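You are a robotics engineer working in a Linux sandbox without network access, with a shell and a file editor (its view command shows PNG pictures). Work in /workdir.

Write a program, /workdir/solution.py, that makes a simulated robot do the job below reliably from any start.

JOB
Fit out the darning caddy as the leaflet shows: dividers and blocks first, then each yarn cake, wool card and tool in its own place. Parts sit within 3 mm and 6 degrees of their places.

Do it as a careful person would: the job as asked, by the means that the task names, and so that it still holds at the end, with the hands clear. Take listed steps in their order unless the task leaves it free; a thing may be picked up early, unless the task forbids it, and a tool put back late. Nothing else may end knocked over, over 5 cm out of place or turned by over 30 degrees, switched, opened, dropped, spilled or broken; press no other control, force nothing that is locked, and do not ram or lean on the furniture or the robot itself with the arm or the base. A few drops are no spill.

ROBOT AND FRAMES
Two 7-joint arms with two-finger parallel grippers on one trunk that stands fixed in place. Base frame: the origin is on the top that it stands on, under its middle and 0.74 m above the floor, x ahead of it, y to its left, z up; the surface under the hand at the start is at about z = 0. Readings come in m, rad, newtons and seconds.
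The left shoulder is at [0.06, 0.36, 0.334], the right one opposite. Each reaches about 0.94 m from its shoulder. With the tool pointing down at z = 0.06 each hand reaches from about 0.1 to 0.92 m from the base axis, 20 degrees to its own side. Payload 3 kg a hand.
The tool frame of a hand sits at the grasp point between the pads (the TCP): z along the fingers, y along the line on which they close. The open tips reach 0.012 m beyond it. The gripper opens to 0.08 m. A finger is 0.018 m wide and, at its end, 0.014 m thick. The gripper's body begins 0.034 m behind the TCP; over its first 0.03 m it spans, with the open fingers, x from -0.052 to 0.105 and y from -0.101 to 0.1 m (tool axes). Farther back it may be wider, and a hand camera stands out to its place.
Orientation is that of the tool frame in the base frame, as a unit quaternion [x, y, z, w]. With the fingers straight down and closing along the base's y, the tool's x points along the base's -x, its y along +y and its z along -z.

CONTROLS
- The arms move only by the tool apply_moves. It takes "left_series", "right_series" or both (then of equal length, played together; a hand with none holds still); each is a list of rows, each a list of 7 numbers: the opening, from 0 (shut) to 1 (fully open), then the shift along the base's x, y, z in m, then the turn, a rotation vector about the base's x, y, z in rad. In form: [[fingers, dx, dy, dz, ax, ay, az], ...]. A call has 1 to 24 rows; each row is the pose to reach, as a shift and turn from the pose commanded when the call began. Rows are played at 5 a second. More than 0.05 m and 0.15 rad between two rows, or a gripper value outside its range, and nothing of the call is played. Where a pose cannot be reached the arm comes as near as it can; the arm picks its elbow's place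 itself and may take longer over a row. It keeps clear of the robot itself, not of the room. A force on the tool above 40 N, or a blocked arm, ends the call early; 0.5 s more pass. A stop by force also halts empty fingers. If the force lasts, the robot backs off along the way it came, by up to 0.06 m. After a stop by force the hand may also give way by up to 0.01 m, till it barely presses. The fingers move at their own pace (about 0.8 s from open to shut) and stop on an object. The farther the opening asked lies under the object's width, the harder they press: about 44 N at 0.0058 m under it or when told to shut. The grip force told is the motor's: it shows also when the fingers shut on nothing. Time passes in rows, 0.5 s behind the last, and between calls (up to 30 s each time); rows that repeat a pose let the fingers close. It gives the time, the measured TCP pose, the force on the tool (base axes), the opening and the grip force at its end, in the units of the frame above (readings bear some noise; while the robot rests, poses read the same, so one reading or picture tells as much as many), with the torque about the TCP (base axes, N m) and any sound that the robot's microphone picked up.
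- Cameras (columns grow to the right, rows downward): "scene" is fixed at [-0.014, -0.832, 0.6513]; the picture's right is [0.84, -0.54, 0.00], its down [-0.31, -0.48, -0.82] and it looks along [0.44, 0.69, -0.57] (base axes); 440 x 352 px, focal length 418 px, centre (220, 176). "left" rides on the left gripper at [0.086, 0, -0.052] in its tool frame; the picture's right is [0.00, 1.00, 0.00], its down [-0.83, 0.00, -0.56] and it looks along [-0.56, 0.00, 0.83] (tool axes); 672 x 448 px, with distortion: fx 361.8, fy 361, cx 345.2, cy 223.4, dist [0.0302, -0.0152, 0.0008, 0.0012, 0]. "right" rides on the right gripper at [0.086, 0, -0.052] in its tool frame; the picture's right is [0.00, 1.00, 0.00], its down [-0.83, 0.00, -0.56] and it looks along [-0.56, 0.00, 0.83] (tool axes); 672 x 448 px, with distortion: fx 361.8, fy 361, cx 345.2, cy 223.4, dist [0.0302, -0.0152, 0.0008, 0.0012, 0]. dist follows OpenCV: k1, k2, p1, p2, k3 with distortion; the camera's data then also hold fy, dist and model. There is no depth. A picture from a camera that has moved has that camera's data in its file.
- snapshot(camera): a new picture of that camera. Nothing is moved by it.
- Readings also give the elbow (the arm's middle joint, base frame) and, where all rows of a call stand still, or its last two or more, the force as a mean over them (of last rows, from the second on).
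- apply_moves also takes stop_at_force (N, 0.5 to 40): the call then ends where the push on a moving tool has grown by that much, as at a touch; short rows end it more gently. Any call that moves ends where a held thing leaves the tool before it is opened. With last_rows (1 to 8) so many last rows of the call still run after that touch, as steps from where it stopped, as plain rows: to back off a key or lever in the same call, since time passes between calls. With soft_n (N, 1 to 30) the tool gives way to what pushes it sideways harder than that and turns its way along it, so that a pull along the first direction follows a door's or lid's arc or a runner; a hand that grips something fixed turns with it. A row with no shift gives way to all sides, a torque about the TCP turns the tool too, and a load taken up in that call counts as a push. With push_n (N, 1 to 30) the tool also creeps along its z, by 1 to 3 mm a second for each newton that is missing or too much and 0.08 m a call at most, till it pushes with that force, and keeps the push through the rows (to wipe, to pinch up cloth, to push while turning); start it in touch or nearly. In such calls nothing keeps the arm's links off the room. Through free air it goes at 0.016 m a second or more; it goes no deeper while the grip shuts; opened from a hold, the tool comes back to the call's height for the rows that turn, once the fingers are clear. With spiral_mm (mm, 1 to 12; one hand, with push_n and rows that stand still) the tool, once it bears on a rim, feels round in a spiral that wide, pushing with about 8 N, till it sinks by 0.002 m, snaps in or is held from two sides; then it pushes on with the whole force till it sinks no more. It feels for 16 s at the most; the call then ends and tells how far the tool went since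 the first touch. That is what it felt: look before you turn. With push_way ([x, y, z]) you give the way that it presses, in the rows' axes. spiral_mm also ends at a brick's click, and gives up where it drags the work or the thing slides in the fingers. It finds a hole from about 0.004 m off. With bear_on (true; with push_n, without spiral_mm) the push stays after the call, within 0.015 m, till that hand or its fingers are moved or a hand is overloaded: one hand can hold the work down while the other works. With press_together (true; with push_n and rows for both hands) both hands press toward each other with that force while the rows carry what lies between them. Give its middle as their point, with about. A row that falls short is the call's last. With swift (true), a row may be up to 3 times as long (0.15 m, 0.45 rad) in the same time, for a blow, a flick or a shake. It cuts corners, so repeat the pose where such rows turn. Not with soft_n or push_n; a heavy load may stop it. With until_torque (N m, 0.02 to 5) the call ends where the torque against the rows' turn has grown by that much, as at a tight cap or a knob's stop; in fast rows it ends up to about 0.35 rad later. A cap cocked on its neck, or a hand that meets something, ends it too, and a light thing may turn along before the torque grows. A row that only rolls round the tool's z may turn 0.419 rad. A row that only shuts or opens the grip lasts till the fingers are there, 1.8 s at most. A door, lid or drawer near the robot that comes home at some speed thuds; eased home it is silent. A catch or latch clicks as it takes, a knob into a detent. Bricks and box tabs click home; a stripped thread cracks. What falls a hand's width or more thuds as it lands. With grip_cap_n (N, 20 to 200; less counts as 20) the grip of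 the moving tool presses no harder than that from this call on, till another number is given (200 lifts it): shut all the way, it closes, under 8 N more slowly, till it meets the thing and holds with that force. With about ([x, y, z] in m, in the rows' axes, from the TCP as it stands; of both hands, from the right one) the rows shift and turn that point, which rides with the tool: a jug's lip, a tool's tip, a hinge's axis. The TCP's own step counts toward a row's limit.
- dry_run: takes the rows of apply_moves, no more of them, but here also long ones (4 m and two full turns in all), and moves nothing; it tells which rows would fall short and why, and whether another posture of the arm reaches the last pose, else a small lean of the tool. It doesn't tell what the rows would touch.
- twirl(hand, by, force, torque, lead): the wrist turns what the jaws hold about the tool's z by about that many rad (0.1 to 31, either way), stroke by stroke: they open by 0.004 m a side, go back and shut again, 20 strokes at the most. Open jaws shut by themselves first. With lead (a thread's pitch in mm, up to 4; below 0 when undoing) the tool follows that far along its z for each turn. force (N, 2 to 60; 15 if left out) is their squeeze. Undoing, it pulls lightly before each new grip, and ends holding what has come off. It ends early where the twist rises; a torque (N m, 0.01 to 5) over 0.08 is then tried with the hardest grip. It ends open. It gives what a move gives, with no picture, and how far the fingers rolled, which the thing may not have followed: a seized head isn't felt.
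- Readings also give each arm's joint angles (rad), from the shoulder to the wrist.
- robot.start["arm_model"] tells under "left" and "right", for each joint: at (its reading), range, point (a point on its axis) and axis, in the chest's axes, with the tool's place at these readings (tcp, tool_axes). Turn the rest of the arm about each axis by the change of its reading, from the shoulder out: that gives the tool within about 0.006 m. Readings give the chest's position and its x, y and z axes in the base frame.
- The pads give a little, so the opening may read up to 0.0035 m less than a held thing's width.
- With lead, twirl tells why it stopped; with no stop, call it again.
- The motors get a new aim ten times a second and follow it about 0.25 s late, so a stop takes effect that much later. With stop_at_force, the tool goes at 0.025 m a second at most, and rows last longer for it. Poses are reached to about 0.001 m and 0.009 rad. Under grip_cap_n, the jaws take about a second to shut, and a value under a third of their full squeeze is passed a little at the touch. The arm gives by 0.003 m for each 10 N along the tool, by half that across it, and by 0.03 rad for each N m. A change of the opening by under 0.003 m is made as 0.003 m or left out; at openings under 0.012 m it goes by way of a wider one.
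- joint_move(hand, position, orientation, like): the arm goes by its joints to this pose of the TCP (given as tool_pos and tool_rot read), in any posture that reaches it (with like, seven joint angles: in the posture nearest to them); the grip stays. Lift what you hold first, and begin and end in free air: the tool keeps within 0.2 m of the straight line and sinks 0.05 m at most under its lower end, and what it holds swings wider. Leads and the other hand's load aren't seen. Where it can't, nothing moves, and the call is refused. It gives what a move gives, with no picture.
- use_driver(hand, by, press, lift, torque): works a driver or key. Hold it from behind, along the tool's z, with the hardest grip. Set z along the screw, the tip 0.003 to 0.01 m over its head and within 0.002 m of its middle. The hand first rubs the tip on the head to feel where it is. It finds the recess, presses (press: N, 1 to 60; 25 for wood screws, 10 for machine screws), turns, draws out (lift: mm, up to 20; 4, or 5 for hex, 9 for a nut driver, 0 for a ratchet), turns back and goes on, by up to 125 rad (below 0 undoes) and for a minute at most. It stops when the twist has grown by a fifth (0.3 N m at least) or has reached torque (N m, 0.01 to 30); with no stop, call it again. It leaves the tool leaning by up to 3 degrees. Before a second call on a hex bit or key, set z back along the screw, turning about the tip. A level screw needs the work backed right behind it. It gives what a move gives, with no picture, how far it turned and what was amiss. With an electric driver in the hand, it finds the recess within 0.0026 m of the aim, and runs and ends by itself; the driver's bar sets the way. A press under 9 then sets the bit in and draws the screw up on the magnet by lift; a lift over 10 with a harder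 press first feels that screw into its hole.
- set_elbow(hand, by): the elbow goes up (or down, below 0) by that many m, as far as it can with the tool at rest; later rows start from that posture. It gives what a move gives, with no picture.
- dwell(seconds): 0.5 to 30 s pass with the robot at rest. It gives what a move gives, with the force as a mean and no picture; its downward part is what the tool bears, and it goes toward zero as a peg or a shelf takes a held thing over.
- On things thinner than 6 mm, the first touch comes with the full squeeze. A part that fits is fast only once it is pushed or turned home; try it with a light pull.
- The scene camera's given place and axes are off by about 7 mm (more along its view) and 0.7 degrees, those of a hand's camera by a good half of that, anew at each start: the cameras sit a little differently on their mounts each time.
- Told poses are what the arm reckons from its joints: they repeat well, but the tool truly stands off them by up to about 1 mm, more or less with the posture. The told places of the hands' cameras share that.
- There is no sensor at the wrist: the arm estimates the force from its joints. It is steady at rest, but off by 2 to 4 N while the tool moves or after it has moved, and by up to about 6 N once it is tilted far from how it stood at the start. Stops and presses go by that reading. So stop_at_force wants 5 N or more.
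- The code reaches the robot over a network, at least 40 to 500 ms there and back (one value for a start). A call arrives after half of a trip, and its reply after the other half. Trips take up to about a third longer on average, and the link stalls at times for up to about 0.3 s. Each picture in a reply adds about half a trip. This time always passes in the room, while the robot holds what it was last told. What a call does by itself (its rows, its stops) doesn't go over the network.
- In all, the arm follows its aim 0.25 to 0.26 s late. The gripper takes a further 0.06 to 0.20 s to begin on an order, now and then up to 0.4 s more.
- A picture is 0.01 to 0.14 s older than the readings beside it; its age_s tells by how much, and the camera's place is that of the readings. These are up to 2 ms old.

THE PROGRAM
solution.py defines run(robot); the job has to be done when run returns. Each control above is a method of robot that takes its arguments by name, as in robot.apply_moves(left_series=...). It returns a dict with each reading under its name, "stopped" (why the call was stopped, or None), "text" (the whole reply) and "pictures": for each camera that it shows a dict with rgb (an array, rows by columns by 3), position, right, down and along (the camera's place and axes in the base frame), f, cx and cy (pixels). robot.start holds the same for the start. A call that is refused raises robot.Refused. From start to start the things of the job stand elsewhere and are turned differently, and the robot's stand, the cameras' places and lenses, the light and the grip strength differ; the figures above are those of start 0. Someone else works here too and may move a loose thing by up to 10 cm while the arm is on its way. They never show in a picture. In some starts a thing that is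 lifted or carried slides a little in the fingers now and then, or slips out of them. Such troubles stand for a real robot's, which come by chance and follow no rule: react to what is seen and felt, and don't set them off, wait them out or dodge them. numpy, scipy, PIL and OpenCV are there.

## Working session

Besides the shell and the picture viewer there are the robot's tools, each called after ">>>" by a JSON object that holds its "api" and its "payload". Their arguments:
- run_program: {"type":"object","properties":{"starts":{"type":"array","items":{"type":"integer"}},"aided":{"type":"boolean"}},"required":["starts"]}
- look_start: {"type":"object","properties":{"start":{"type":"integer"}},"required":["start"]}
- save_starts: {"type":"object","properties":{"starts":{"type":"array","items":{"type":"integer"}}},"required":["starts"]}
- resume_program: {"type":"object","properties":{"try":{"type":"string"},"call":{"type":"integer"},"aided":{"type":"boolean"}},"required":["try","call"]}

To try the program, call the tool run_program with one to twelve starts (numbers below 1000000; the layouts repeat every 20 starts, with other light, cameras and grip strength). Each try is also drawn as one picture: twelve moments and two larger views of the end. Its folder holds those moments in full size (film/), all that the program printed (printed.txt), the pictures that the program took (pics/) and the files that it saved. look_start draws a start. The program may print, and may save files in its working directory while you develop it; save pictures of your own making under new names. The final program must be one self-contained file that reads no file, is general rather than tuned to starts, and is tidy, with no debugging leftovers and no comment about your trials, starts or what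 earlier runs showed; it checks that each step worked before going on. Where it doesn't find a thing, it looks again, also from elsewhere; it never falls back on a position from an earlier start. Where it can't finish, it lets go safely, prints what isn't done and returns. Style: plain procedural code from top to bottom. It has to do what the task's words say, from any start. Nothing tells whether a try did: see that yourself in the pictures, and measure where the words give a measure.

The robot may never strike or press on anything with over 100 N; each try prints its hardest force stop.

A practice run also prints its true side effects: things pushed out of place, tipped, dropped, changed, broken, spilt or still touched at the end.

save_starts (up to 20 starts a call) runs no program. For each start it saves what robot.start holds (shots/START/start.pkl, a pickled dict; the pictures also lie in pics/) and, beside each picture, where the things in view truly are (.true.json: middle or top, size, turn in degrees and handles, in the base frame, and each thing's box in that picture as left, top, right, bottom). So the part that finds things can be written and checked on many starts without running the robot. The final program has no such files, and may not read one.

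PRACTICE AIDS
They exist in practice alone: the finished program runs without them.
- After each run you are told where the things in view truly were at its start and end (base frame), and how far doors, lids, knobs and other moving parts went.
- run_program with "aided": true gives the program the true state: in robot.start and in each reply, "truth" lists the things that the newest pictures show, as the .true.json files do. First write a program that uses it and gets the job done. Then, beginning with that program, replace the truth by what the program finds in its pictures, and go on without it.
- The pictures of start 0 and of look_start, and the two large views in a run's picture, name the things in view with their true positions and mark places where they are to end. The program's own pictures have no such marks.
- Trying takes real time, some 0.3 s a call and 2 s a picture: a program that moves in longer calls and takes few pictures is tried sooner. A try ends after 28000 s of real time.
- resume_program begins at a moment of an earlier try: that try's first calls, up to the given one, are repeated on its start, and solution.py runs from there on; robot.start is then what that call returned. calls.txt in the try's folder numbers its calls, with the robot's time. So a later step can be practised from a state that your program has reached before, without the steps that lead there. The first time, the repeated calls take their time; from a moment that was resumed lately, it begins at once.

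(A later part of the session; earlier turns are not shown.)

```bash
cd /workdir; ls; ls runs | tail -5; cut -c1-220 runs/011_start4/trace.txt | tail -70
```

```text
_all.py
build.py
c1.py
c2.py
cal4.pkl
cal4b.pkl
collect.py
ds.py
exlib.txt
keep.pkl
lib.py
m1.py
m2.py
m3.py
m4.py
m5.py
meas.py
mont.py
pics
runs
shots
solution.py
src
start0
t1.py
t2.py
t3.py
v
010_start28
010_start29
010_start37
010_start41
011_start4
[57 98s]   find green card True [475.0 -234.9 12.6 yaw 90.2 tilt 2.1] 0.85 v 0 6
[57 98s]   find pink card True [474.7 -169.7 12.8 yaw -89.5 tilt 1.9] 0.88 v 0 6
[57 98s]   find blue card True [475.4 -300.5 12.7 yaw -89.7 tilt 2.6] 0.91 v 0 6
[57 98s]   find latch hook False   v 0 6
[65 132s]   find latch hook True [582.4 -185.0 12.6 yaw 0.3 tilt 2.7] 0.29 v 14 2
[65 132s]   find crochet hook True [346.7 -153.7 12.7 yaw -1.3 tilt 1.0] 0.57 v 0 6
[65 132s]   find loom pick True [346.5 -287.0 12.7 yaw 0.8 tilt 1.1] 0.84 v 0 6
[65 132s]   find needle case True [345.0 -196.3 12.9 yaw 1.4 tilt 0.7] 0.68 v 0 6
[65 132s] fix [[-0.05, 2.66, 2.32, 0.09, -0.48, -0.22], [6.03, 1.15, 0.38, 0.59, -0.01, 0.17]] [355.8 20.4 8.2 yaw 0.0 tilt 0.1]
[65 132s] PART long divider
[66 132s] PLAN long divider [378.4 310.3 13.0 yaw -90.0 tilt 0.6] left cost 1.6 open 28.0 rel 18.0 drop 0 final True grip [0.0, 0.0, 42.0] pitch 0 take [323.0, -9.0, 55.0, -36.0, 0.0, -0.0] leave [450.0, -49.0, 58.0, 4.0
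[69 140s]   still long divider True [378.9 311.0 12.9 yaw -90.1 tilt 0.4] v16 s=0.90
[73 147s]   took op 3.5
[73 147s]   rim 30
[79 157s]   watcher [448.0, -141.0, 245.0] [46.0, -0.0, -25.0]
[81 157s]   meas v18 s=0.87 dx=-0.15 dy=[0.22, 0.54] z=[44.0, 44.0] tilt=0.3 F=[1.9, 1.5, -1.8] lag=[-0.1, 0.3, -0.0] op=3.5 cad=[355.7, 20.1, 7.9],-0.03 gr=[-0.5, -0.6, 42.2]
[85 161s]   meas v20 s=0.86 dx=-0.08 dy=[0.51, 0.85] z=[33.1, 32.2] tilt=0.5 F=[3.0, 1.4, -0.9] lag=[0.4, -0.2, -0.2] op=3.5 cad=[355.6, 20.1, 8.0],-0.01 gr=[-0.3, -0.5, 42.3]
[89 164s]   meas v22 s=0.85 dx=-1.04 dy=[-0.04, -1.38] z=[32.6, 32.7] tilt=0.4 F=[1.7, 0.9, 0.1] lag=[0.1, 0.4, -0.0] op=3.5 cad=[355.5, 20.0, 8.0],-0.01 gr=[0.0, -0.3, 42.8]
[93 167s]   meas v24 s=0.86 dx=0.64 dy=[0.4, 0.34] z=[32.6, 33.5] tilt=0.3 F=[1.5, 1.8, 1.4] lag=[0.3, -0.2, -0.2] op=3.5 cad=[355.5, 19.9, 8.2],-0.02 gr=[0.0, -0.3, 42.5]
[97 170s]   meas v26 s=0.86 dx=-0.31 dy=[0.02, 0.17] z=[33.3, 32.6] tilt=0.3 F=[0.6, 2.9, -0.4] lag=[0.5, -0.2, -0.2] op=3.5 cad=[355.6, 19.8, 8.1],-0.03 gr=[0.0, -0.4, 42.5]
[101 174s]   meas v28 s=0.86 dx=-0.27 dy=[0.09, 0.2] z=[28.2, 27.7] tilt=0.3 F=[1.2, 0.5, -0.3] lag=[0.6, 0.0, 0.6] op=3.5 cad=[355.4, 20.0, 8.2],-0.02 gr=[0.0, -0.2, 42.8]
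[105 179s]   meas v30 s=0.76 dx=-0.52 dy=[0.16, -0.11] z=[1.6, -0.5] tilt=0.8 F=[1.5, -0.8, 4.7] lag=[0.6, -0.4, 0.7] op=3.5 cad=[355.7, 20.1, 7.9],0.07 gr=[0.4, -0.3, 42.6]
[106 180s]   wiggle 1.0
[111 187s]   meas v32 s=0.75 dx=-0.22 dy=[-0.1, -0.04] z=[1.4, -0.5] tilt=0.8 F=[-0.7, 1.7, 10.5] lag=[0.5, -0.7, 3.2] op=3.5 cad=[355.7, 20.0, 8.0],0.09 gr=[0.4, -0.3, 42.5]
[117 193s]   meas v34 s=0.80 dx=0.56 dy=[-0.34, 0.1] z=[0.1, -0.1] tilt=0.6 F=[1.4, -0.2, -0.9] lag=[-0.1, 0.2, -0.0] op=17.4 cad=[355.5, 20.1, 8.1],-0.00
[117 193s] DONE long divider cpu 34
[117 193s] PART left short divider
[118 193s]   reply dry_run right hand would fall short: row 2, 3, 4, 5, 6, 7, 8, 9, 10, 11, 12, 13, 14, 15, 16, 17, 18, 19, 20 (row 2: the arm would meet the other arm; short by 0.093 m and 0.14 rad; no clear posture rea
[119 193s]   reply dry_run right hand would fall short: row 2, 3, 4, 5, 6, 7, 8, 9, 10, 11, 12, 13, 14, 15, 16, 17, 18, 19, 20 (row 2: the arm would meet the other arm; short by 0.084 m and 0.122 rad; no clear posture re
[120 193s]   reply dry_run right hand would fall short: row 2, 3, 4, 5, 6, 7, 8, 9, 10, 11, 12, 13, 14, 15, 16, 17, 18, 19, 20 (row 2: the arm would meet the other arm; short by 0.075 m and 0.087 rad; no clear posture re
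[121 193s]   reply dry_run right hand would fall short: row 2, 3, 4, 5, 6, 7, 8, 9, 10, 11, 12, 13, 14, 15, 16, 17, 18, 19, 20 (row 2: the arm would meet the other arm; short by 0.069 m and 0.087 rad; no clear posture re
[122 193s] PLAN left short divider [302.6 310.1 12.9 yaw 90.0 tilt 0.3] left cost 4.9 open 18.0 rel 18.0 drop 0 final True grip [-17.0, 0.0, 32.0] pitch 20 take [252.0, -15.0, 45.0, -30.0, 0.0, 20.0] leave [417.0, -48.0,
[125 201s]   still left short divider True [302.6 309.7 12.9 yaw 90.0 tilt 1.0] v36 s=0.86
[129 208s]   took op 3.5
[129 208s]   rim 30
[135 217s]   watcher [452.0, -48.0, 210.0] [52.0, -0.0, -25.0]
[137 217s]   meas v38 s=0.82 dx=1.33 dy=[0.14, 0.53] z=[43.0, 43.7] tilt=0.6 F=[-0.9, -0.2, 2.2] lag=[0.7, 0.0, -0.3] op=3.5 cad=[355.0, 20.0, 7.9],-0.00 gr=[-16.8, 0.2, 32.6]
[141 221s]   meas v40 s=0.83 dx=0.20 dy=[0.74, 0.03] z=[32.9, 33.1] tilt=0.2 F=[0.6, 0.1, 1.7] lag=[0.4, 0.3, -0.5] op=3.5 cad=[354.9, 19.9, 8.0],0.01 gr=[-17.1, 0.3, 32.3]
[145 224s]   meas v42 s=0.83 dx=-0.56 dy=[-0.6, 0.31] z=[33.5, 33.3] tilt=0.2 F=[1.1, 0.0, -0.8] lag=[-0.1, -0.1, 0.0] op=3.5 cad=[355.0, 19.9, 8.0],-0.00 gr=[-17.2, 0.2, 32.4]
[149 227s]   meas v44 s=0.82 dx=0.47 dy=[0.39, 0.23] z=[33.1, 32.8] tilt=0.2 F=[-0.4, 1.9, 1.6] lag=[0.7, 0.3, -0.1] op=3.5 cad=[354.9, 19.9, 7.9],0.00 gr=[-17.0, 0.3, 32.3]
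[153 231s]   meas v46 s=0.83 dx=-0.62 dy=[-0.0, -0.11] z=[33.4, 33.4] tilt=0.4 F=[0.9, 1.4, 1.8] lag=[0.0, -0.0, 0.6] op=3.5 cad=[354.7, 19.8, 7.9],0.03 gr=[-16.8, 0.3, 32.6]
[157 234s]   meas v48 s=0.83 dx=0.20 dy=[0.59, 0.1] z=[32.5, 32.0] tilt=0.2 F=[1.4, 1.7, 1.2] lag=[0.4, 0.4, -0.2] op=3.5 cad=[354.8, 19.8, 8.0],0.01 gr=[-16.9, 0.3, 32.5]
[163 241s]   meas v50 s=0.80 dx=-0.07 dy=[-0.53, -0.42] z=[27.3, 28.1] tilt=0.4 F=[2.1, 0.6, 3.6] lag=[-0.0, -0.2, 0.2] op=3.5 cad=[354.8, 19.8, 8.0],0.01 gr=[-17.1, 0.3, 32.2]
[167 246s]   meas v52 s=0.78 dx=0.71 dy=[0.04, 0.07] z=[-0.2, 0.8] tilt=0.5 F=[1.3, -0.3, 7.3] lag=[0.4, 0.4, 1.0] op=3.5 cad=[354.8, 19.7, 7.8],0.03 gr=[-17.3, 0.4, 33.1]
[173 252s]   meas v54 s=0.85 dx=-0.05 dy=[-0.01, 0.19] z=[-0.2, 0.4] tilt=0.4 F=[0.4, 0.7, -1.0] lag=[0.8, 0.3, -0.3] op=18.6 cad=[354.9, 20.2, 7.8],0.03
[173 252s] DONE left short divider cpu 38
[173 252s] PART right short divider
[174 252s]   reply dry_run right hand would fall short: row 3, 4, 5, 6, 7, 8, 9, 10, 11, 12, 13, 14, 15, 16, 17, 18, 19, 20 (row 3: the arm would meet the other arm; short by 0.095 m and 0.209 rad; no clear posture reach
[175 252s] PLAN right short divider [340.3 310.0 12.9 yaw 90.1 tilt 0.4] left cost 2.3 open 28.0 rel 18.0 drop 0 final True grip [-17.0, 0.0, 32.0] pitch 0 take [289.0, -13.0, 45.0, -31.0, 0.0, 0.0] leave [463.0, -53.0, 
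[178 260s]   still right short divider True [340.8 311.6 13.0 yaw 89.9 tilt 0.4] v56 s=0.88
[180 262s]   reply apply_moves left hand out of reach, approached as far as the arm can: row 3 (row 3: joint 4 at its end (1 is at the shoulder); short by 0.007 m and 0.0 rad)
[180 262s] Traceback (most recent call last):
  File "solution.py", line 1550, in run
    _run(_Robot(robot))
    ~~~~^^^^^^^^^^^^^^^
  File "solution.py", line 1486, in run
    if not fit_part(robot, name):
           ~~~~~~~~^^^^^^^^^^^^^
  File "solution.py", line 1516, in g
    r = f(*a, **k)
  File "solution.py", line 1462, in fit_part
    take(robot, name, plan)
    ~~~~^^^^^^^^^^^^^^^^^^^
  File "solution.py", line 1516, in g
    r = f(*a, **k)
  File "solution.py", line 1295, in take
    raise RuntimeError(f"the fingers met something on their way to the {name}")
RuntimeError: the fingers met something on their way to the right short divider

[180 262s] END cpu 39.864680654
```

```bash
cd /workdir; cat src/p5_job.py
```

```text
# ---------------------------------------------------------------- choosing a grip

# For each kind: its width in the fingers, and where on it (x, z) the tool may take it.
GRIPS = {"long divider": (4, [(0, 42)]), "short divider": (4, [(0, 41), (17, 32), (-17, 32)]),
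         "slotted block": (54, [(0, 44)]), "drilled block": (54, [(0, 44)]), "cake": (49, [(0, 44.5)]),
         "mushroom": (19, [(0, 72)]), "card": (3, [(0, 65)]), "tool": (12, [(0, 59)]),
         "needle case": (16, [(0, 65)])}
LYING_GRIPS = {"cake": (24, 30, 36), "mushroom": (60, 68), "tool": (45, 55), "needle case": (50, 62)}


def steadied(name):
    """The pose for which a grip is chosen: upright if the part nearly is, a round one with its y level."""
    frame = WORLD[name]
    if tilt_of(name) < 6:
        hold = (0, 0, GRIPS[KIND[name]][1][0][1])
        return pose(carry(frame, hold) - hold) @ spun(bearing(frame[:3, 0]))
    if KIND[name] in ROUND:
        return frame @ spun(bearing(frame[2, :2]))
    return frame


def grips_of(name):
    """Tool poses in the frame of a part, each with the width that the fingers meet and its pitch."""
    kind = KIND[name]
    width, spots = GRIPS[kind]
    yaws = np.arange(0, 360, 7.5 if kind in ROUND else 180 if kind in FLAT else 90)
    pitches = (0, -10, 10, -20, 20, -30, 30)
    if kind in ROUND and tilt_of(name) > 50:
        spots, yaws, pitches = [(0, z) for z in LYING_GRIPS[kind]], (0, 180), range(-65, 66, 5)
    return [(tool_pose((x, 0, z), yaw, pitch), width + 4 * ("block" in kind and yaw % 180 == 90), pitch)
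            for (x, z), yaw, pitch in itertools.product(spots, yaws, pitches)]


def seat_of(name):
    """A part's place, in the turn about its axis that is nearest to its present one and looks the same."""
    holder, place = SEAT[name]
    seat = WORLD[holder] @ place
    if KIND[name] == "short divider" and "long divider" in PLACED:
        slack = carry(inverse(WORLD["caddy"]), carry(WORLD["long divider"], (place[1, 3] * np.sign(
            WORLD["long divider"][:3, 0] @ WORLD["caddy"][:3, 1]), 0, 0))) - place[:3, 3]
        seat = WORLD["caddy"] @ pose(np.clip(slack, -0.6, 0.6) * (0.5, 0.5, 0)) @ place
    relative = inverse(seat) @ WORLD[name]
    spin = np.degrees(np.arctan2(relative[1, 0] - relative[0, 1], relative[0, 0] + relative[1, 1]))
    if KIND[name] in ROUND:
        return seat @ spun(spin)
    return seat @ spun(180 * (abs(spin) > 90 and KIND[name] != "drilled block"))


def spins_of(name):
    kind = KIND[name]
    return np.arange(0, 360, 7.5) if kind in ROUND else [0] if kind == "drilled block" else [0, 180]


def free_spots(name):
    """Upright poses for a part on the open board, the nearest first."""
    spots = carry(WORLD["board"], lattice(range(-135, 136, 30), range(-405, 406, 30), [BOARD_TOP]))
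    solids = [solid for other in WORLD if other not in (name, "board") for solid in solids_of(other)]
    room = distances(spots + 10 * UP, solids)
    spots = spots[np.argsort(length(spots - middle_of(name)) - 4 * np.minimum(room, 110))]
    return [pose((*spot[:2], BOARD_TOP)) for spot in spots[:24:4]]


def finger_room(tool, width, spares, cloud):
    """The cost of having open fingers round a part there, and the opening that suits."""
    for cost, spare in enumerate(spares):
        opening = float(np.clip(width + spare, 12.5, FULL_OPENING))
        gap = hand_gap(tool, opening, cloud, 8)
        if gap > 1.2:
            return 0.5 * cost + (8 - gap) / 8, opening
    return np.inf, None


def effort(side, tool):
    load = strain(side, tool)
    crossing = max(0, -OUTWARD[side] * tool[1, 3]) / 250
    return np.inf if load > 1.1 else 1.5 * load + crossing + abs(polar(side, tool)[3]) / 400


def plans_for(name, goals):
    """All ways to take a part and bring it to one of the goals (pose and cost), the best first."""
    cloud, own, start = world_cloud([name]), shape_of(name)["cloud"], steadied(name)
    plans, endings = [], {}
    for grip, width, pitch in grips_of(name):
        taking, opening = finger_room(start @ grip, width, (24, 14, 7), cloud)
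        if taking == np.inf or hand_gap(raised(grip, 500), width + 7, own + 500 * UP) < 0.3:
            continue
        efforts = {side: taking + abs(pitch) / 20 + effort(side, start @ grip) for side in HANDS}
        for goal, cost in goals:
            tool = goal @ grip
            key = tuple(np.round(tool.ravel(), 2))
            if key not in endings:
                for drop in (0, 4, 8, 11):
                    leaving, release = finger_room(raised(tool, drop), width, (14, 8, 4), cloud)
                    if leaving < np.inf:
                        break
                endings[key] = {side: leaving + 0.25 * drop + effort(side, tool) for side in HANDS}, drop, release
            ending, drop, release = endings[key]
            plans += [{"cost": efforts[side] + ending[side] + cost, "side": side, "grip": grip, "width": width,
                       "opening": opening, "goal": goal, "drop": drop, "release": release} for side in HANDS]
    return sorted((plan for plan in plans if plan["cost"] < np.inf), key=lambda plan: plan["cost"])


def feasible(robot, name, plan):
    side, take, leave = plan["side"], steadied(name) @ plan["grip"], plan["goal"] @ plan["grip"]
    stops = [HANDS[side]["aim"], raised(take, 110), take, raised(take, 110), raised(leave, 110), leave]
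    way = [from_polar(side, row) for first, last in zip(stops, stops[1:])
           for row in np.linspace(polar(side, first), polar(side, last), 5)[1:]]
    return reachable(robot, side, way)


def choose_plan(robot, name):
    """A plan that ends in the part's place if there is one, else one that stands it on the board."""
    turn_cost = 1.0 if KIND[name] in ("card", "tool", "needle case") else 0.0
    seats = [(seat_of(name) @ spun(spin), turn_cost * (spin != 0)) for spin in spins_of(name)]
    spots = [(spot @ spun(spin), 0.1 * rank) for rank, spot in enumerate(free_spots(name))
             for spin in range(0, 360, 15)]
    for final, goals in ((True, seats), (False, spots)):
        if final and tilt_of(name) > 50:
            continue
        plans = plans_for(name, goals)
        while plans:
            plan = plans[0]
            if feasible(robot, name, plan):
                return {**plan, "final": final}
            plans = [other for other in plans if other["side"] != plan["side"]
                     or length(turn_of(inverse(plan["grip"]) @ other["grip"])) > 9]
    raise RuntimeError(f"neither hand can take the {name} as it lies")


# ---------------------------------------------------------------- taking a part

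def still_there(view, name):
    """Measure a loose part afresh in a close view; tells whether it is where it was thought to be."""
    before = WORLD[name]
    upright = tilt_of(name) < 7
    play = STANDING_PLAY if KIND[name] in IN_STANDS else (2, 2, 0.2, 0.2, 0.2, 3) if upright else (2, 2, 1, 2, 2, 4)
    if refine([view], name, play) > SURE and length(WORLD[name][:3, 3] - before[:3, 3]) < 10:
        return True
    WORLD[name] = before
    return False


def take(robot, name, plan):
    side = plan["side"]
    hand, start = HANDS[side], steadied(name)
    hand["fingers"] = max(plan["opening"], 30)
    travel(robot, side, raised(start @ plan["grip"], 50))
    set_fingers(robot, side, plan["opening"])
    view = take_view(robot, side)
    if not still_there(view, name):
        raise RuntimeError(f"the {name} is not where it was")
    follow_changes([view])
    target = pose(steadied(name)[:3, 3]) @ pose(-start[:3, 3]) @ start @ plan["grip"]
    if KIND[name] not in ROUND:
        target = steadied(name) @ plan["grip"]
    if hand_gap(target, plan["opening"], world_cloud([name])) < 0.3:
        raise RuntimeError(f"there is no room for the fingers round the {name}")
    glide(robot, side, raised(target, 30), 10)
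    if not glide(robot, side, target, 4, stop_at_force=9):
        raise RuntimeError(f"the fingers met something on their way to the {name}")
    set_fingers(robot, side, 0, grip_cap_n=30)
    if not plan["width"] - 3.5 < hand["opening"] < plan["width"] + 4 or hand["opening"] < 1:
        raise RuntimeError(f"the fingers did not close on the {name}")
    hand.update(holds=name, width=plan["width"], grasp=inverse(plan["grip"]))
    WORLD[name] = hand["tool"] @ hand["grasp"]
    glide(robot, side, raised(hand["aim"], 30), 5)


# ---------------------------------------------------------------- putting a part in its place

IN_HAND_PLAY = (2.5, 0.4, 2.5, 0.5, 3, 0.5)
# How well the foot of each kind is lined up before it goes down.
FINE = {"long divider": 0.35, "short divider": 0.35, "slotted block": 0.5, "drilled block": 0.5, "cake": 1.0,
        "mushroom": 1.0, "card": 0.4, "tool": 0.3, "needle case": 0.3}


def foot_offsets(name):
    """For the corners of a part's foot: how far they are from their places, in the axes of the place."""
    half = shape_of(name)["half"] * (0.3 if KIND[name] in ROUND else 1)
    corners = lattice((-half[0], half[0]), (-half[1], half[1]), [0])
    return carry(inverse(seat_of(name)) @ WORLD[name], corners) - corners


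def doubt(views, name):
    """How unsure the foot of a part would remain after fitting it to these views."""
    knowledge = np.eye(6) / 9
    for view in views:
        seen = seen_edges(view, name)
        if seen:
            levers = leverage(seen, WORLD[name]) * seen["weight"][:, None]
            knowledge += levers.T @ levers / 6
    return np.sqrt(np.diag(inverse(knowledge))[:5] @ (1, 1, 0.3, 0.3, 0.3))


def post_watcher(robot, view, name):
    """Bring the free hand to where its camera best adds to the view of the hand that holds a part."""
    holder, side = HANDS[view["side"]], OTHER[view["side"]]
    hand, cloud = HANDS[side], world_cloud()
    point = (WORLD[name][:3, 3] + seat_of(name)[:3, 3]) / 2 + 15 * UP
    hands = hand_solids(holder["tool"], holder["opening"], 1.5)
    options = []
    for tool in [hand["aim"], *viewpoints(side, point, 290, (-25, -10)), *viewpoints(side, point, 350, (-25,))]:
        if strain(side, tool) < 0.6 and arms_gap(side, tool) > 35 and hand_gap(tool, FULL_OPENING, cloud) > 15:
            planned = {**view, "side": side, "told": tool @ hand["mount"], "error": np.eye(4),
                       "hands": hands + hand_solids(tool, FULL_OPENING, 1.5, "fingers")}
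            cost = doubt([view, planned], name) + doubt([planned], SEAT[name][0]) + 0.03 * effort(side, tool)
            options.append((cost * (0.8 if tool is hand["aim"] else 1), tool))
    for _, tool in sorted(options, key=lambda option: option[0])[:10]:
        if tool is hand["aim"] and hand["fingers"] == FULL_OPENING:
            return
        hand["fingers"] = FULL_OPENING
        way = route(side, hand["aim"], tool)
        if min(arms_gap(side, step) for step in way) > 20 and reachable(robot, side, way):
            play(robot, side, way)
            return rest(robot)


def measure(robot, side, name, play=IN_HAND_PLAY):
    """Fit a part and the things that take it to new views of both hands; gives the part's support."""
    views = [take_view(robot, side), take_view(robot, OTHER[side])]
    if in_view(views[1:], "caddy"):
        align_view(views[1], "caddy", (1.2, 1.2, 1, 0.1, 0.1, 0.3))
    rough_fit(views, name, play)
    plays = {"caddy": (1.5, 1.5, 0.8, 0.15, 0.15, 0.7), name: play}
    if SEAT[name][0] != "caddy":
        plays[SEAT[name][0]] = (0.5, 0.5, 0.2, 0.2, 0.2, 0.7)
    elif KIND[name] == "short divider":
        plays["long divider"] = (0.3, 0.3, 0.2, 0.5, 0.5, 0.2)
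    fit(views, plays, exact=(side,))
    if HANDS[side]["holds"]:
        HANDS[side]["grasp"] = inverse(HANDS[side]["tool"]) @ WORLD[name]
    return support(views, name)


def rim_height(name):
    """How far above its place a part first comes close to something."""
    seat = seat_of(name)
    return next((height for height in range(60, 0, -1) if part_gap(name, raised(seat, height)) < 1.6), 0) - 1


def line_up(robot, side, name, height):
    """Hold a part right over its place, at a height."""
    for _ in range(6):
        if measure(robot, side, name) < SURE:
            raise RuntimeError(f"the {name} is not to be seen in the fingers")
        offsets = foot_offsets(name)
        if np.abs(offsets[:, :2]).max() < FINE[KIND[name]] and np.abs(offsets[:, 2] - height).max() < 1.2:
            return
        shift_hand(robot, side, raised(seat_of(name), height) @ inverse(WORLD[name]))


def wiggle(robot, side, name, size):
    """Feel round in growing circles, with the push that the hand has."""
    aim, foot = HANDS[side]["aim"], WORLD[name][:3, 3]
    twist = 0 if KIND[name] in ROUND else np.degrees(0.7 * size / shape_of(name)["half"][0])
    play(robot, side, [pose(size * share * heading(67 * step))
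                       @ turned(aim, twist * share * np.sin(0.45 * step) * UP, foot)
                       for step, share in enumerate([*np.linspace(0.4, 1, 19), 0.5, 0, 0])])


def insert(robot, name, plan):
    side, hand = plan["side"], HANDS[plan["side"]]
    rim = rim_height(name)
    travel(robot, side, raised(plan["goal"], rim + 14) @ inverse(hand["grasp"]))
    rest(robot)
    view = take_view(robot, side)
    if refine([view], "caddy", (2, 2, 0.3, 0.05, 0.05, 1)) < SURE:
        raise RuntimeError("the caddy is not where it was")
    post_watcher(robot, view, name)
    for attempt in range(5):
        line_up(robot, side, name, rim + 3)
        glide(robot, side, raised(hand["aim"], rim - 2.5 - foot_offsets(name)[:, 2].mean()), 0.8)
        for size in (0, 1.0, 1.6):
            if size:
                wiggle(robot, side, name, size)
            rest(robot, 0.5)
            measure(robot, side, name)
            if foot_offsets(name)[:, 2].max() < rim - 1.2:
                break
        else:
            glide(robot, side, raised(hand["aim"], 8), 3)
            continue
        for size in (1.0, 1.6, 0):
            glide(robot, side, raised(hand["aim"], plan["drop"] - foot_offsets(name)[:, 2].mean()), 2, stop_at_force=8)
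            rest(robot, 0.5)
            measure(robot, side, name)
            if foot_offsets(name)[:, 2].max() < plan["drop"] + 1.5:
                return
            if size:
                glide(robot, side, raised(hand["aim"], -2), 1)
                wiggle(robot, side, name, size)
        glide(robot, side, raised(hand["aim"], rim + 5 - foot_offsets(name)[:, 2].min()), 4)
    raise RuntimeError(f"the {name} does not go into its place")


def set_down(robot, name, plan):
    side, hand = plan["side"], HANDS[plan["side"]]
    tool = plan["goal"] @ inverse(hand["grasp"])
    travel(robot, side, raised(tool, 20))
    rest(robot)
    views = [take_view(robot, side)]
    refine(views, name, IN_HAND_PLAY)
    hand["grasp"] = inverse(hand["tool"]) @ WORLD[name]
    glide(robot, side, raised(plan["goal"] @ inverse(hand["grasp"]), 8), 4)
    glide(robot, side, raised(hand["aim"], -11), 1, stop_at_force=6)


def let_go(robot, side, opening):
    hand = HANDS[side]
    hand["holds"] = None
    set_fingers(robot, side, opening)
    glide(robot, side, raised(hand["aim"], 25), 5)
    glide(robot, side, raised(hand["aim"], 30), 15)


def in_place(name):
    error = inverse(seat_of(name)) @ WORLD[name]
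    middle = shape_of(name)["middle"]
    return length(carry(error, middle) - middle) < 2.5 and length(turn_of(error)) < 5


def fit_part(robot, name):
    """Bring one part to its place; tells whether it was seen there."""
    for _ in range(4):
        plan = choose_plan(robot, name)
        side = plan["side"]
        take(robot, name, plan)
        (insert if plan["final"] else set_down)(robot, name, plan)
        let_go(robot, side, plan["release"])
        rest(robot)
        if plan["final"]:
            WORLD[name] = seat_of(name)
            if measure(robot, side, name, (1, 1, 2, 1.5, 1.5, 1.5)) > SURE and in_place(name):
                PLACED.append(name)
                return True
            return False
        WORLD[name] = plan["goal"]
    return False


def run(robot):
    WORLD.clear()
    PLACED.clear()
    HANDS.update({side: {"holds": None, "fix": np.eye(4), "gains": np.ones(3)} for side in OTHER})
    note(robot.start)
    for side, hand in HANDS.items():
        hand.update(aim=hand["tool"], fingers=FULL_OPENING,
                    mount=inverse(hand["tool"]) @ told_camera(robot.start["pictures"][side]))
    survey(robot)
    for name in SEAT:
        if not fit_part(robot, name):
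            print(f"Not done: the {name} is not in its place.")
            break
    for side in HANDS:
        travel(robot, side, parking(side))
```

```bash
cd /workdir; cat src/p3_motion.py
```

```text
# ---------------------------------------------------------------- driving the arms

SHOULDERS = {"left": np.array([60.0, 360, 334]), "right": np.array([60.0, -360, 334])}
OUTWARD = {"left": 1, "right": -1}
OTHER = {"left": "right", "right": "left"}
FULL_OPENING = 80.0
DOWN = pose(turn=(0, 180, 0))


def tool_pose(point, yaw, pitch=0):
    """Fingers down; at yaw 0 the camera is on the robot's side, and a pitch makes it look more steeply."""
    return pose(point) @ spun(yaw) @ pose(turn=(0, pitch, 0)) @ DOWN


def note(reply):
    """Take over the readings of a reply; what a hand holds moves with it."""
    for side, hand in HANDS.items():
        hand["tool"] = pose(1000 * np.array(reply[f"{side}_tool_pos"]))
        hand["tool"][:3, :3] = Rotation.from_quat(reply[f"{side}_tool_rot"]).as_matrix()
        hand["opening"] = 1000 * reply[f"{side}_opening"]
        hand["force"] = np.array(reply[f"{side}_force"])
        hand["elbow"] = 1000 * np.array(reply[f"{side}_elbow"])
        if hand["holds"]:
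            WORLD[hand["holds"]] = hand["tool"] @ hand["grasp"]
    return reply


def check_loads():
    for hand in HANDS.values():
        if hand["holds"] and hand["opening"] < 0.4 * hand["width"]:
            name, hand["holds"] = hand["holds"], None
            raise RuntimeError(f"the {name} slipped out of the fingers")


def rows_for(side, poses):
    aim, fingers = HANDS[side]["aim"], HANDS[side]["fingers"] / FULL_OPENING
    return [[float(value) for value in (fingers, *(frame[:3, 3] - aim[:3, 3]) / 1000,
                                        *np.radians(turn_of(frame @ inverse(aim))))] for frame in poses]


def play(robot, side, poses, **options):
    """Lead a hand through poses; tells whether it got through without a stop."""
    hand, through = HANDS[side], True
    for first in range(0, len(poses), 22):
        batch = poses[first:first + 22]
        reply = note(robot.apply_moves(**{f"{side}_series": rows_for(side, batch)}, **options))
        through = not reply["stopped"] and "out of reach" not in reply["text"]
        hand["aim"] = batch[-1] if through else hand["tool"]
        if not through:
            break
    check_loads()
    return through


def straight(start, goal, step):
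    """The poses on the straight way to a goal, so many mm apart."""
    shift, turn = goal[:3, 3] - start[:3, 3], turn_of(goal @ inverse(start))
    count = int(max(length(shift) / step, length(turn) / min(7, step))) + 1
    return [pose(share * shift) @ turned(start, share * turn, start[:3, 3])
            for share in np.arange(1, count + 1) / count]


def glide(robot, side, goal, step, **options):
    return play(robot, side, straight(HANDS[side]["aim"], goal, step), **options)


def rest(robot, seconds=1.0):
    note(robot.dwell(seconds=seconds))
    check_loads()


def set_fingers(robot, side, opening, **options):
    HANDS[side]["fingers"] = float(np.clip(opening, 0, FULL_OPENING))
    play(robot, side, [HANDS[side]["aim"]] * 2, **options)


def shift_hand(robot, side, motion):
    """Make a small, exact move. The joints stick, so the hand hops up and comes down to its new aim."""
    aim = motion @ HANDS[side]["aim"]
    play(robot, side, [pose(share * np.array([1.5, 1.5, 5])) @ turned(aim, share * UP, aim[:3, 3])
                       for share in (1, 1, 0.6, 0.3, 0.1, 0)])
    rest(robot, 0.6)


def take_view(robot, side):
    return make_view(side, robot.snapshot(camera=side)["pictures"][side])


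# ---------------------------------------------------------------- keeping clear

def polar(side, tool):
    """A tool pose as the shoulder has it: reach, direction, height, twist of the wrist, and two leans."""
    offset, upright = tool[:3, 3] - SHOULDERS[side], tool @ inverse(DOWN)
    quaternion = Rotation.from_matrix(upright[:3, :3]).as_quat()
    yaw = 2 * np.degrees(np.arctan2(quaternion[2], quaternion[3]))
    twist = wrapped(yaw - bearing(offset) + 45 * OUTWARD[side])
    return np.array([length(offset[:2]), bearing(offset), tool[2, 3], twist, *turn_of(spun(-yaw) @ upright)[:2]])


def from_polar(side, values):
    reach, direction, height, twist, *lean = values
    point = SHOULDERS[side] * (1, 1, 0) + reach * heading(direction) + height * UP
    return pose(point) @ spun(twist + direction - 45 * OUTWARD[side]) @ pose(turn=(*lean, 0)) @ DOWN


def wrist_of(side, tool):
    flange = tool[:3, 3] - 207 * tool[:3, 2]
    back = SHOULDERS[side] - flange
    return flange + 88 * unit(back - (back @ tool[:3, 2]) * tool[:3, 2])


def strain(side, tool):
    """0 for a pose that comes easily to an arm, 1 for one at the end of its range."""
    arm = wrist_of(side, tool) - SHOULDERS[side]
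    bend = angle_between(tool[:3, 2], unit(arm) - 0.6 * UP)
    return max(0, (290 - length(arm[:2])) / 90, (length(arm) - 640) / 65,
               (abs(polar(side, tool)[3]) - 110) / 45, (bend - 95) / 30)


def reachable(robot, side, poses):
    """Ask the robot whether the arm can follow these poses."""
    picks = np.unique(np.linspace(0, len(poses) - 1, 24).round().astype(int))
    reply = robot.dry_run(**{f"{side}_series": rows_for(side, [poses[index] for index in picks])})
    return f"{side} hand would fall short" not in reply


def world_cloud(without=()):
    return np.vstack([np.zeros((0, 3))] + [carry(frame, shape_of(name)["cloud"]) for name, frame in WORLD.items()
                                           if name != "board" and name not in without])


def floor_under(points):
    if "board" not in WORLD:
        return np.full(points.shape[:-1], BOARD_TOP)
    local = carry(inverse(WORLD["board"]), points)[..., :2]
    return BOARD_TOP * np.all(np.abs(local) < SHAPES["board"]["half"][:2] + 3, axis=-1)


def hand_gap(tool, opening, cloud, most=20):
    """The least distance from a hand to the table and to a cloud of points, up to a limit."""
    boxes = np.array(hand_boxes(opening))
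    corners = carry(tool, np.vstack([lattice(*corners.T) for corners in boxes]))
    cloud = cloud[within(cloud, [(corners.min(axis=0) - most, corners.max(axis=0) + most)])]
    local, gap = carry(inverse(tool), cloud), min(most, np.min(corners[:, 2] - floor_under(corners)))
    for low, high in boxes:
        near = local[within(local, [(low - gap - 1, high + gap + 1)])]
        beyond = np.maximum(low - near, near - high)
        gap = np.min(length(np.maximum(beyond, 0)) + np.minimum(beyond.max(axis=1), 0), initial=gap)
    return gap


def part_gap(name, frame):
    """The least distance from a part in this pose to anything else."""
    points = shape_of(name)["cloud"]
    points = carry(frame, points[::1 + len(points) // 500])
    solids = [solid for other in WORLD if other != name for solid in solids_of(other)
              if length(solid[0][:2, 3] - frame[:2, 3]) < length(solid[1]) + 130]
    return min(distances(points, solids).min(), points[:, 2].min())


def arm_balls(side, tool, elbow=None):
    """Centres of balls, 45 mm in radius, that cover a hand and its forearm."""
    wrist = wrist_of(side, tool)
    elbow = (wrist + SHOULDERS[side]) / 2 + 220 * UP if elbow is None else elbow
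    hand = [(0, y, z) for y in (-70, -25, 25, 70) for z in (-75, -15 - abs(y) / 2)]
    hand += [(70, 0, -60), *[(x, y, z) for x in (-20, 20) for y in (-20, 20) for z in (-130, -185, -240)]]
    forearm = np.linspace(wrist, elbow, 8)[:, None] + 22 * lattice((-1, 1), (-1, 1), (0,))
    return np.vstack([carry(tool, hand), forearm.reshape(-1, 3)])


def arms_gap(side, tool):
    other = HANDS[OTHER[side]]
    return length(arm_balls(side, tool)[:, None] - arm_balls(OTHER[side], other["tool"], other["elbow"])).min() - 90


def route(side, start, goal, lowest=0):
    """The lowest way that keeps hand and load clear of things: up, round the shoulder, and down."""
    hand = HANDS[side]
    cloud = world_cloud([hand["holds"]])
    first, last = polar(side, start), polar(side, goal)
    change = np.abs(last - first)
    count = int(max(length(np.array([change[0], change[2], np.radians(change[1]) * max(first[0], last[0])])) / 35,
                    (change[1] + change[3] + length(change[4:])) / 7)) + 1
    opening = max(hand["opening"], hand["fingers"])

    def clear(tool):
        return hand_gap(tool, opening, cloud) > 14 and not (
            hand["holds"] and part_gap(hand["holds"], tool @ hand["grasp"]) < 12)

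    values, height = np.linspace(first, last, count + 1), max(lowest, min(first[2], last[2]))
    for index in range(count + 1):
        while height < 480 and not clear(raised(from_polar(side, values[index]), max(0, height - values[index, 2]))):
            height += 8
    values[:, 2] = np.maximum(values[:, 2], height)
    across = [from_polar(side, row) for row in values]
    return [*straight(start, across[0], 25), *across, *straight(across[-1], goal, 25)]


def parking(side):
    return tool_pose((340, 640 * OUTWARD[side], 350), 20 * OUTWARD[side])


def travel(robot, side, goal, lowest=0):
    """Bring a hand to a pose in free air; the other hand gives way first if it has to."""
    if "leaflet" not in WORLD:
        lowest = max(lowest, 320)
    way = route(side, HANDS[side]["aim"], goal, lowest)
    if min(arms_gap(side, tool) for tool in way) < min(25, arms_gap(side, way[0]) - 3):
        other = OTHER[side]
        retreat = route(other, HANDS[other]["aim"], parking(other), lowest)
        if HANDS[other]["holds"] or not play(robot, other, retreat):
            raise RuntimeError(f"the {other} hand is in the way")
    if not play(robot, side, way):
        raise RuntimeError(f"the {side} hand was stopped on its way")


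def viewpoints(side, point, distance, pitches):
    """Tool poses from which a hand's camera has a point in the free part of its picture."""
    for yaw, pitch in itertools.product(range(0, 360, 15), pitches):
        tool = tool_pose((0, 0, 0), yaw, pitch)
        camera = tool @ HANDS[side]["mount"]
        yield pose(point - carry(camera, (0, -0.08 * distance, distance))) @ tool


def look_from(robot, side, tool):
    travel(robot, side, tool)
    rest(robot)
    return take_view(robot, side)
```

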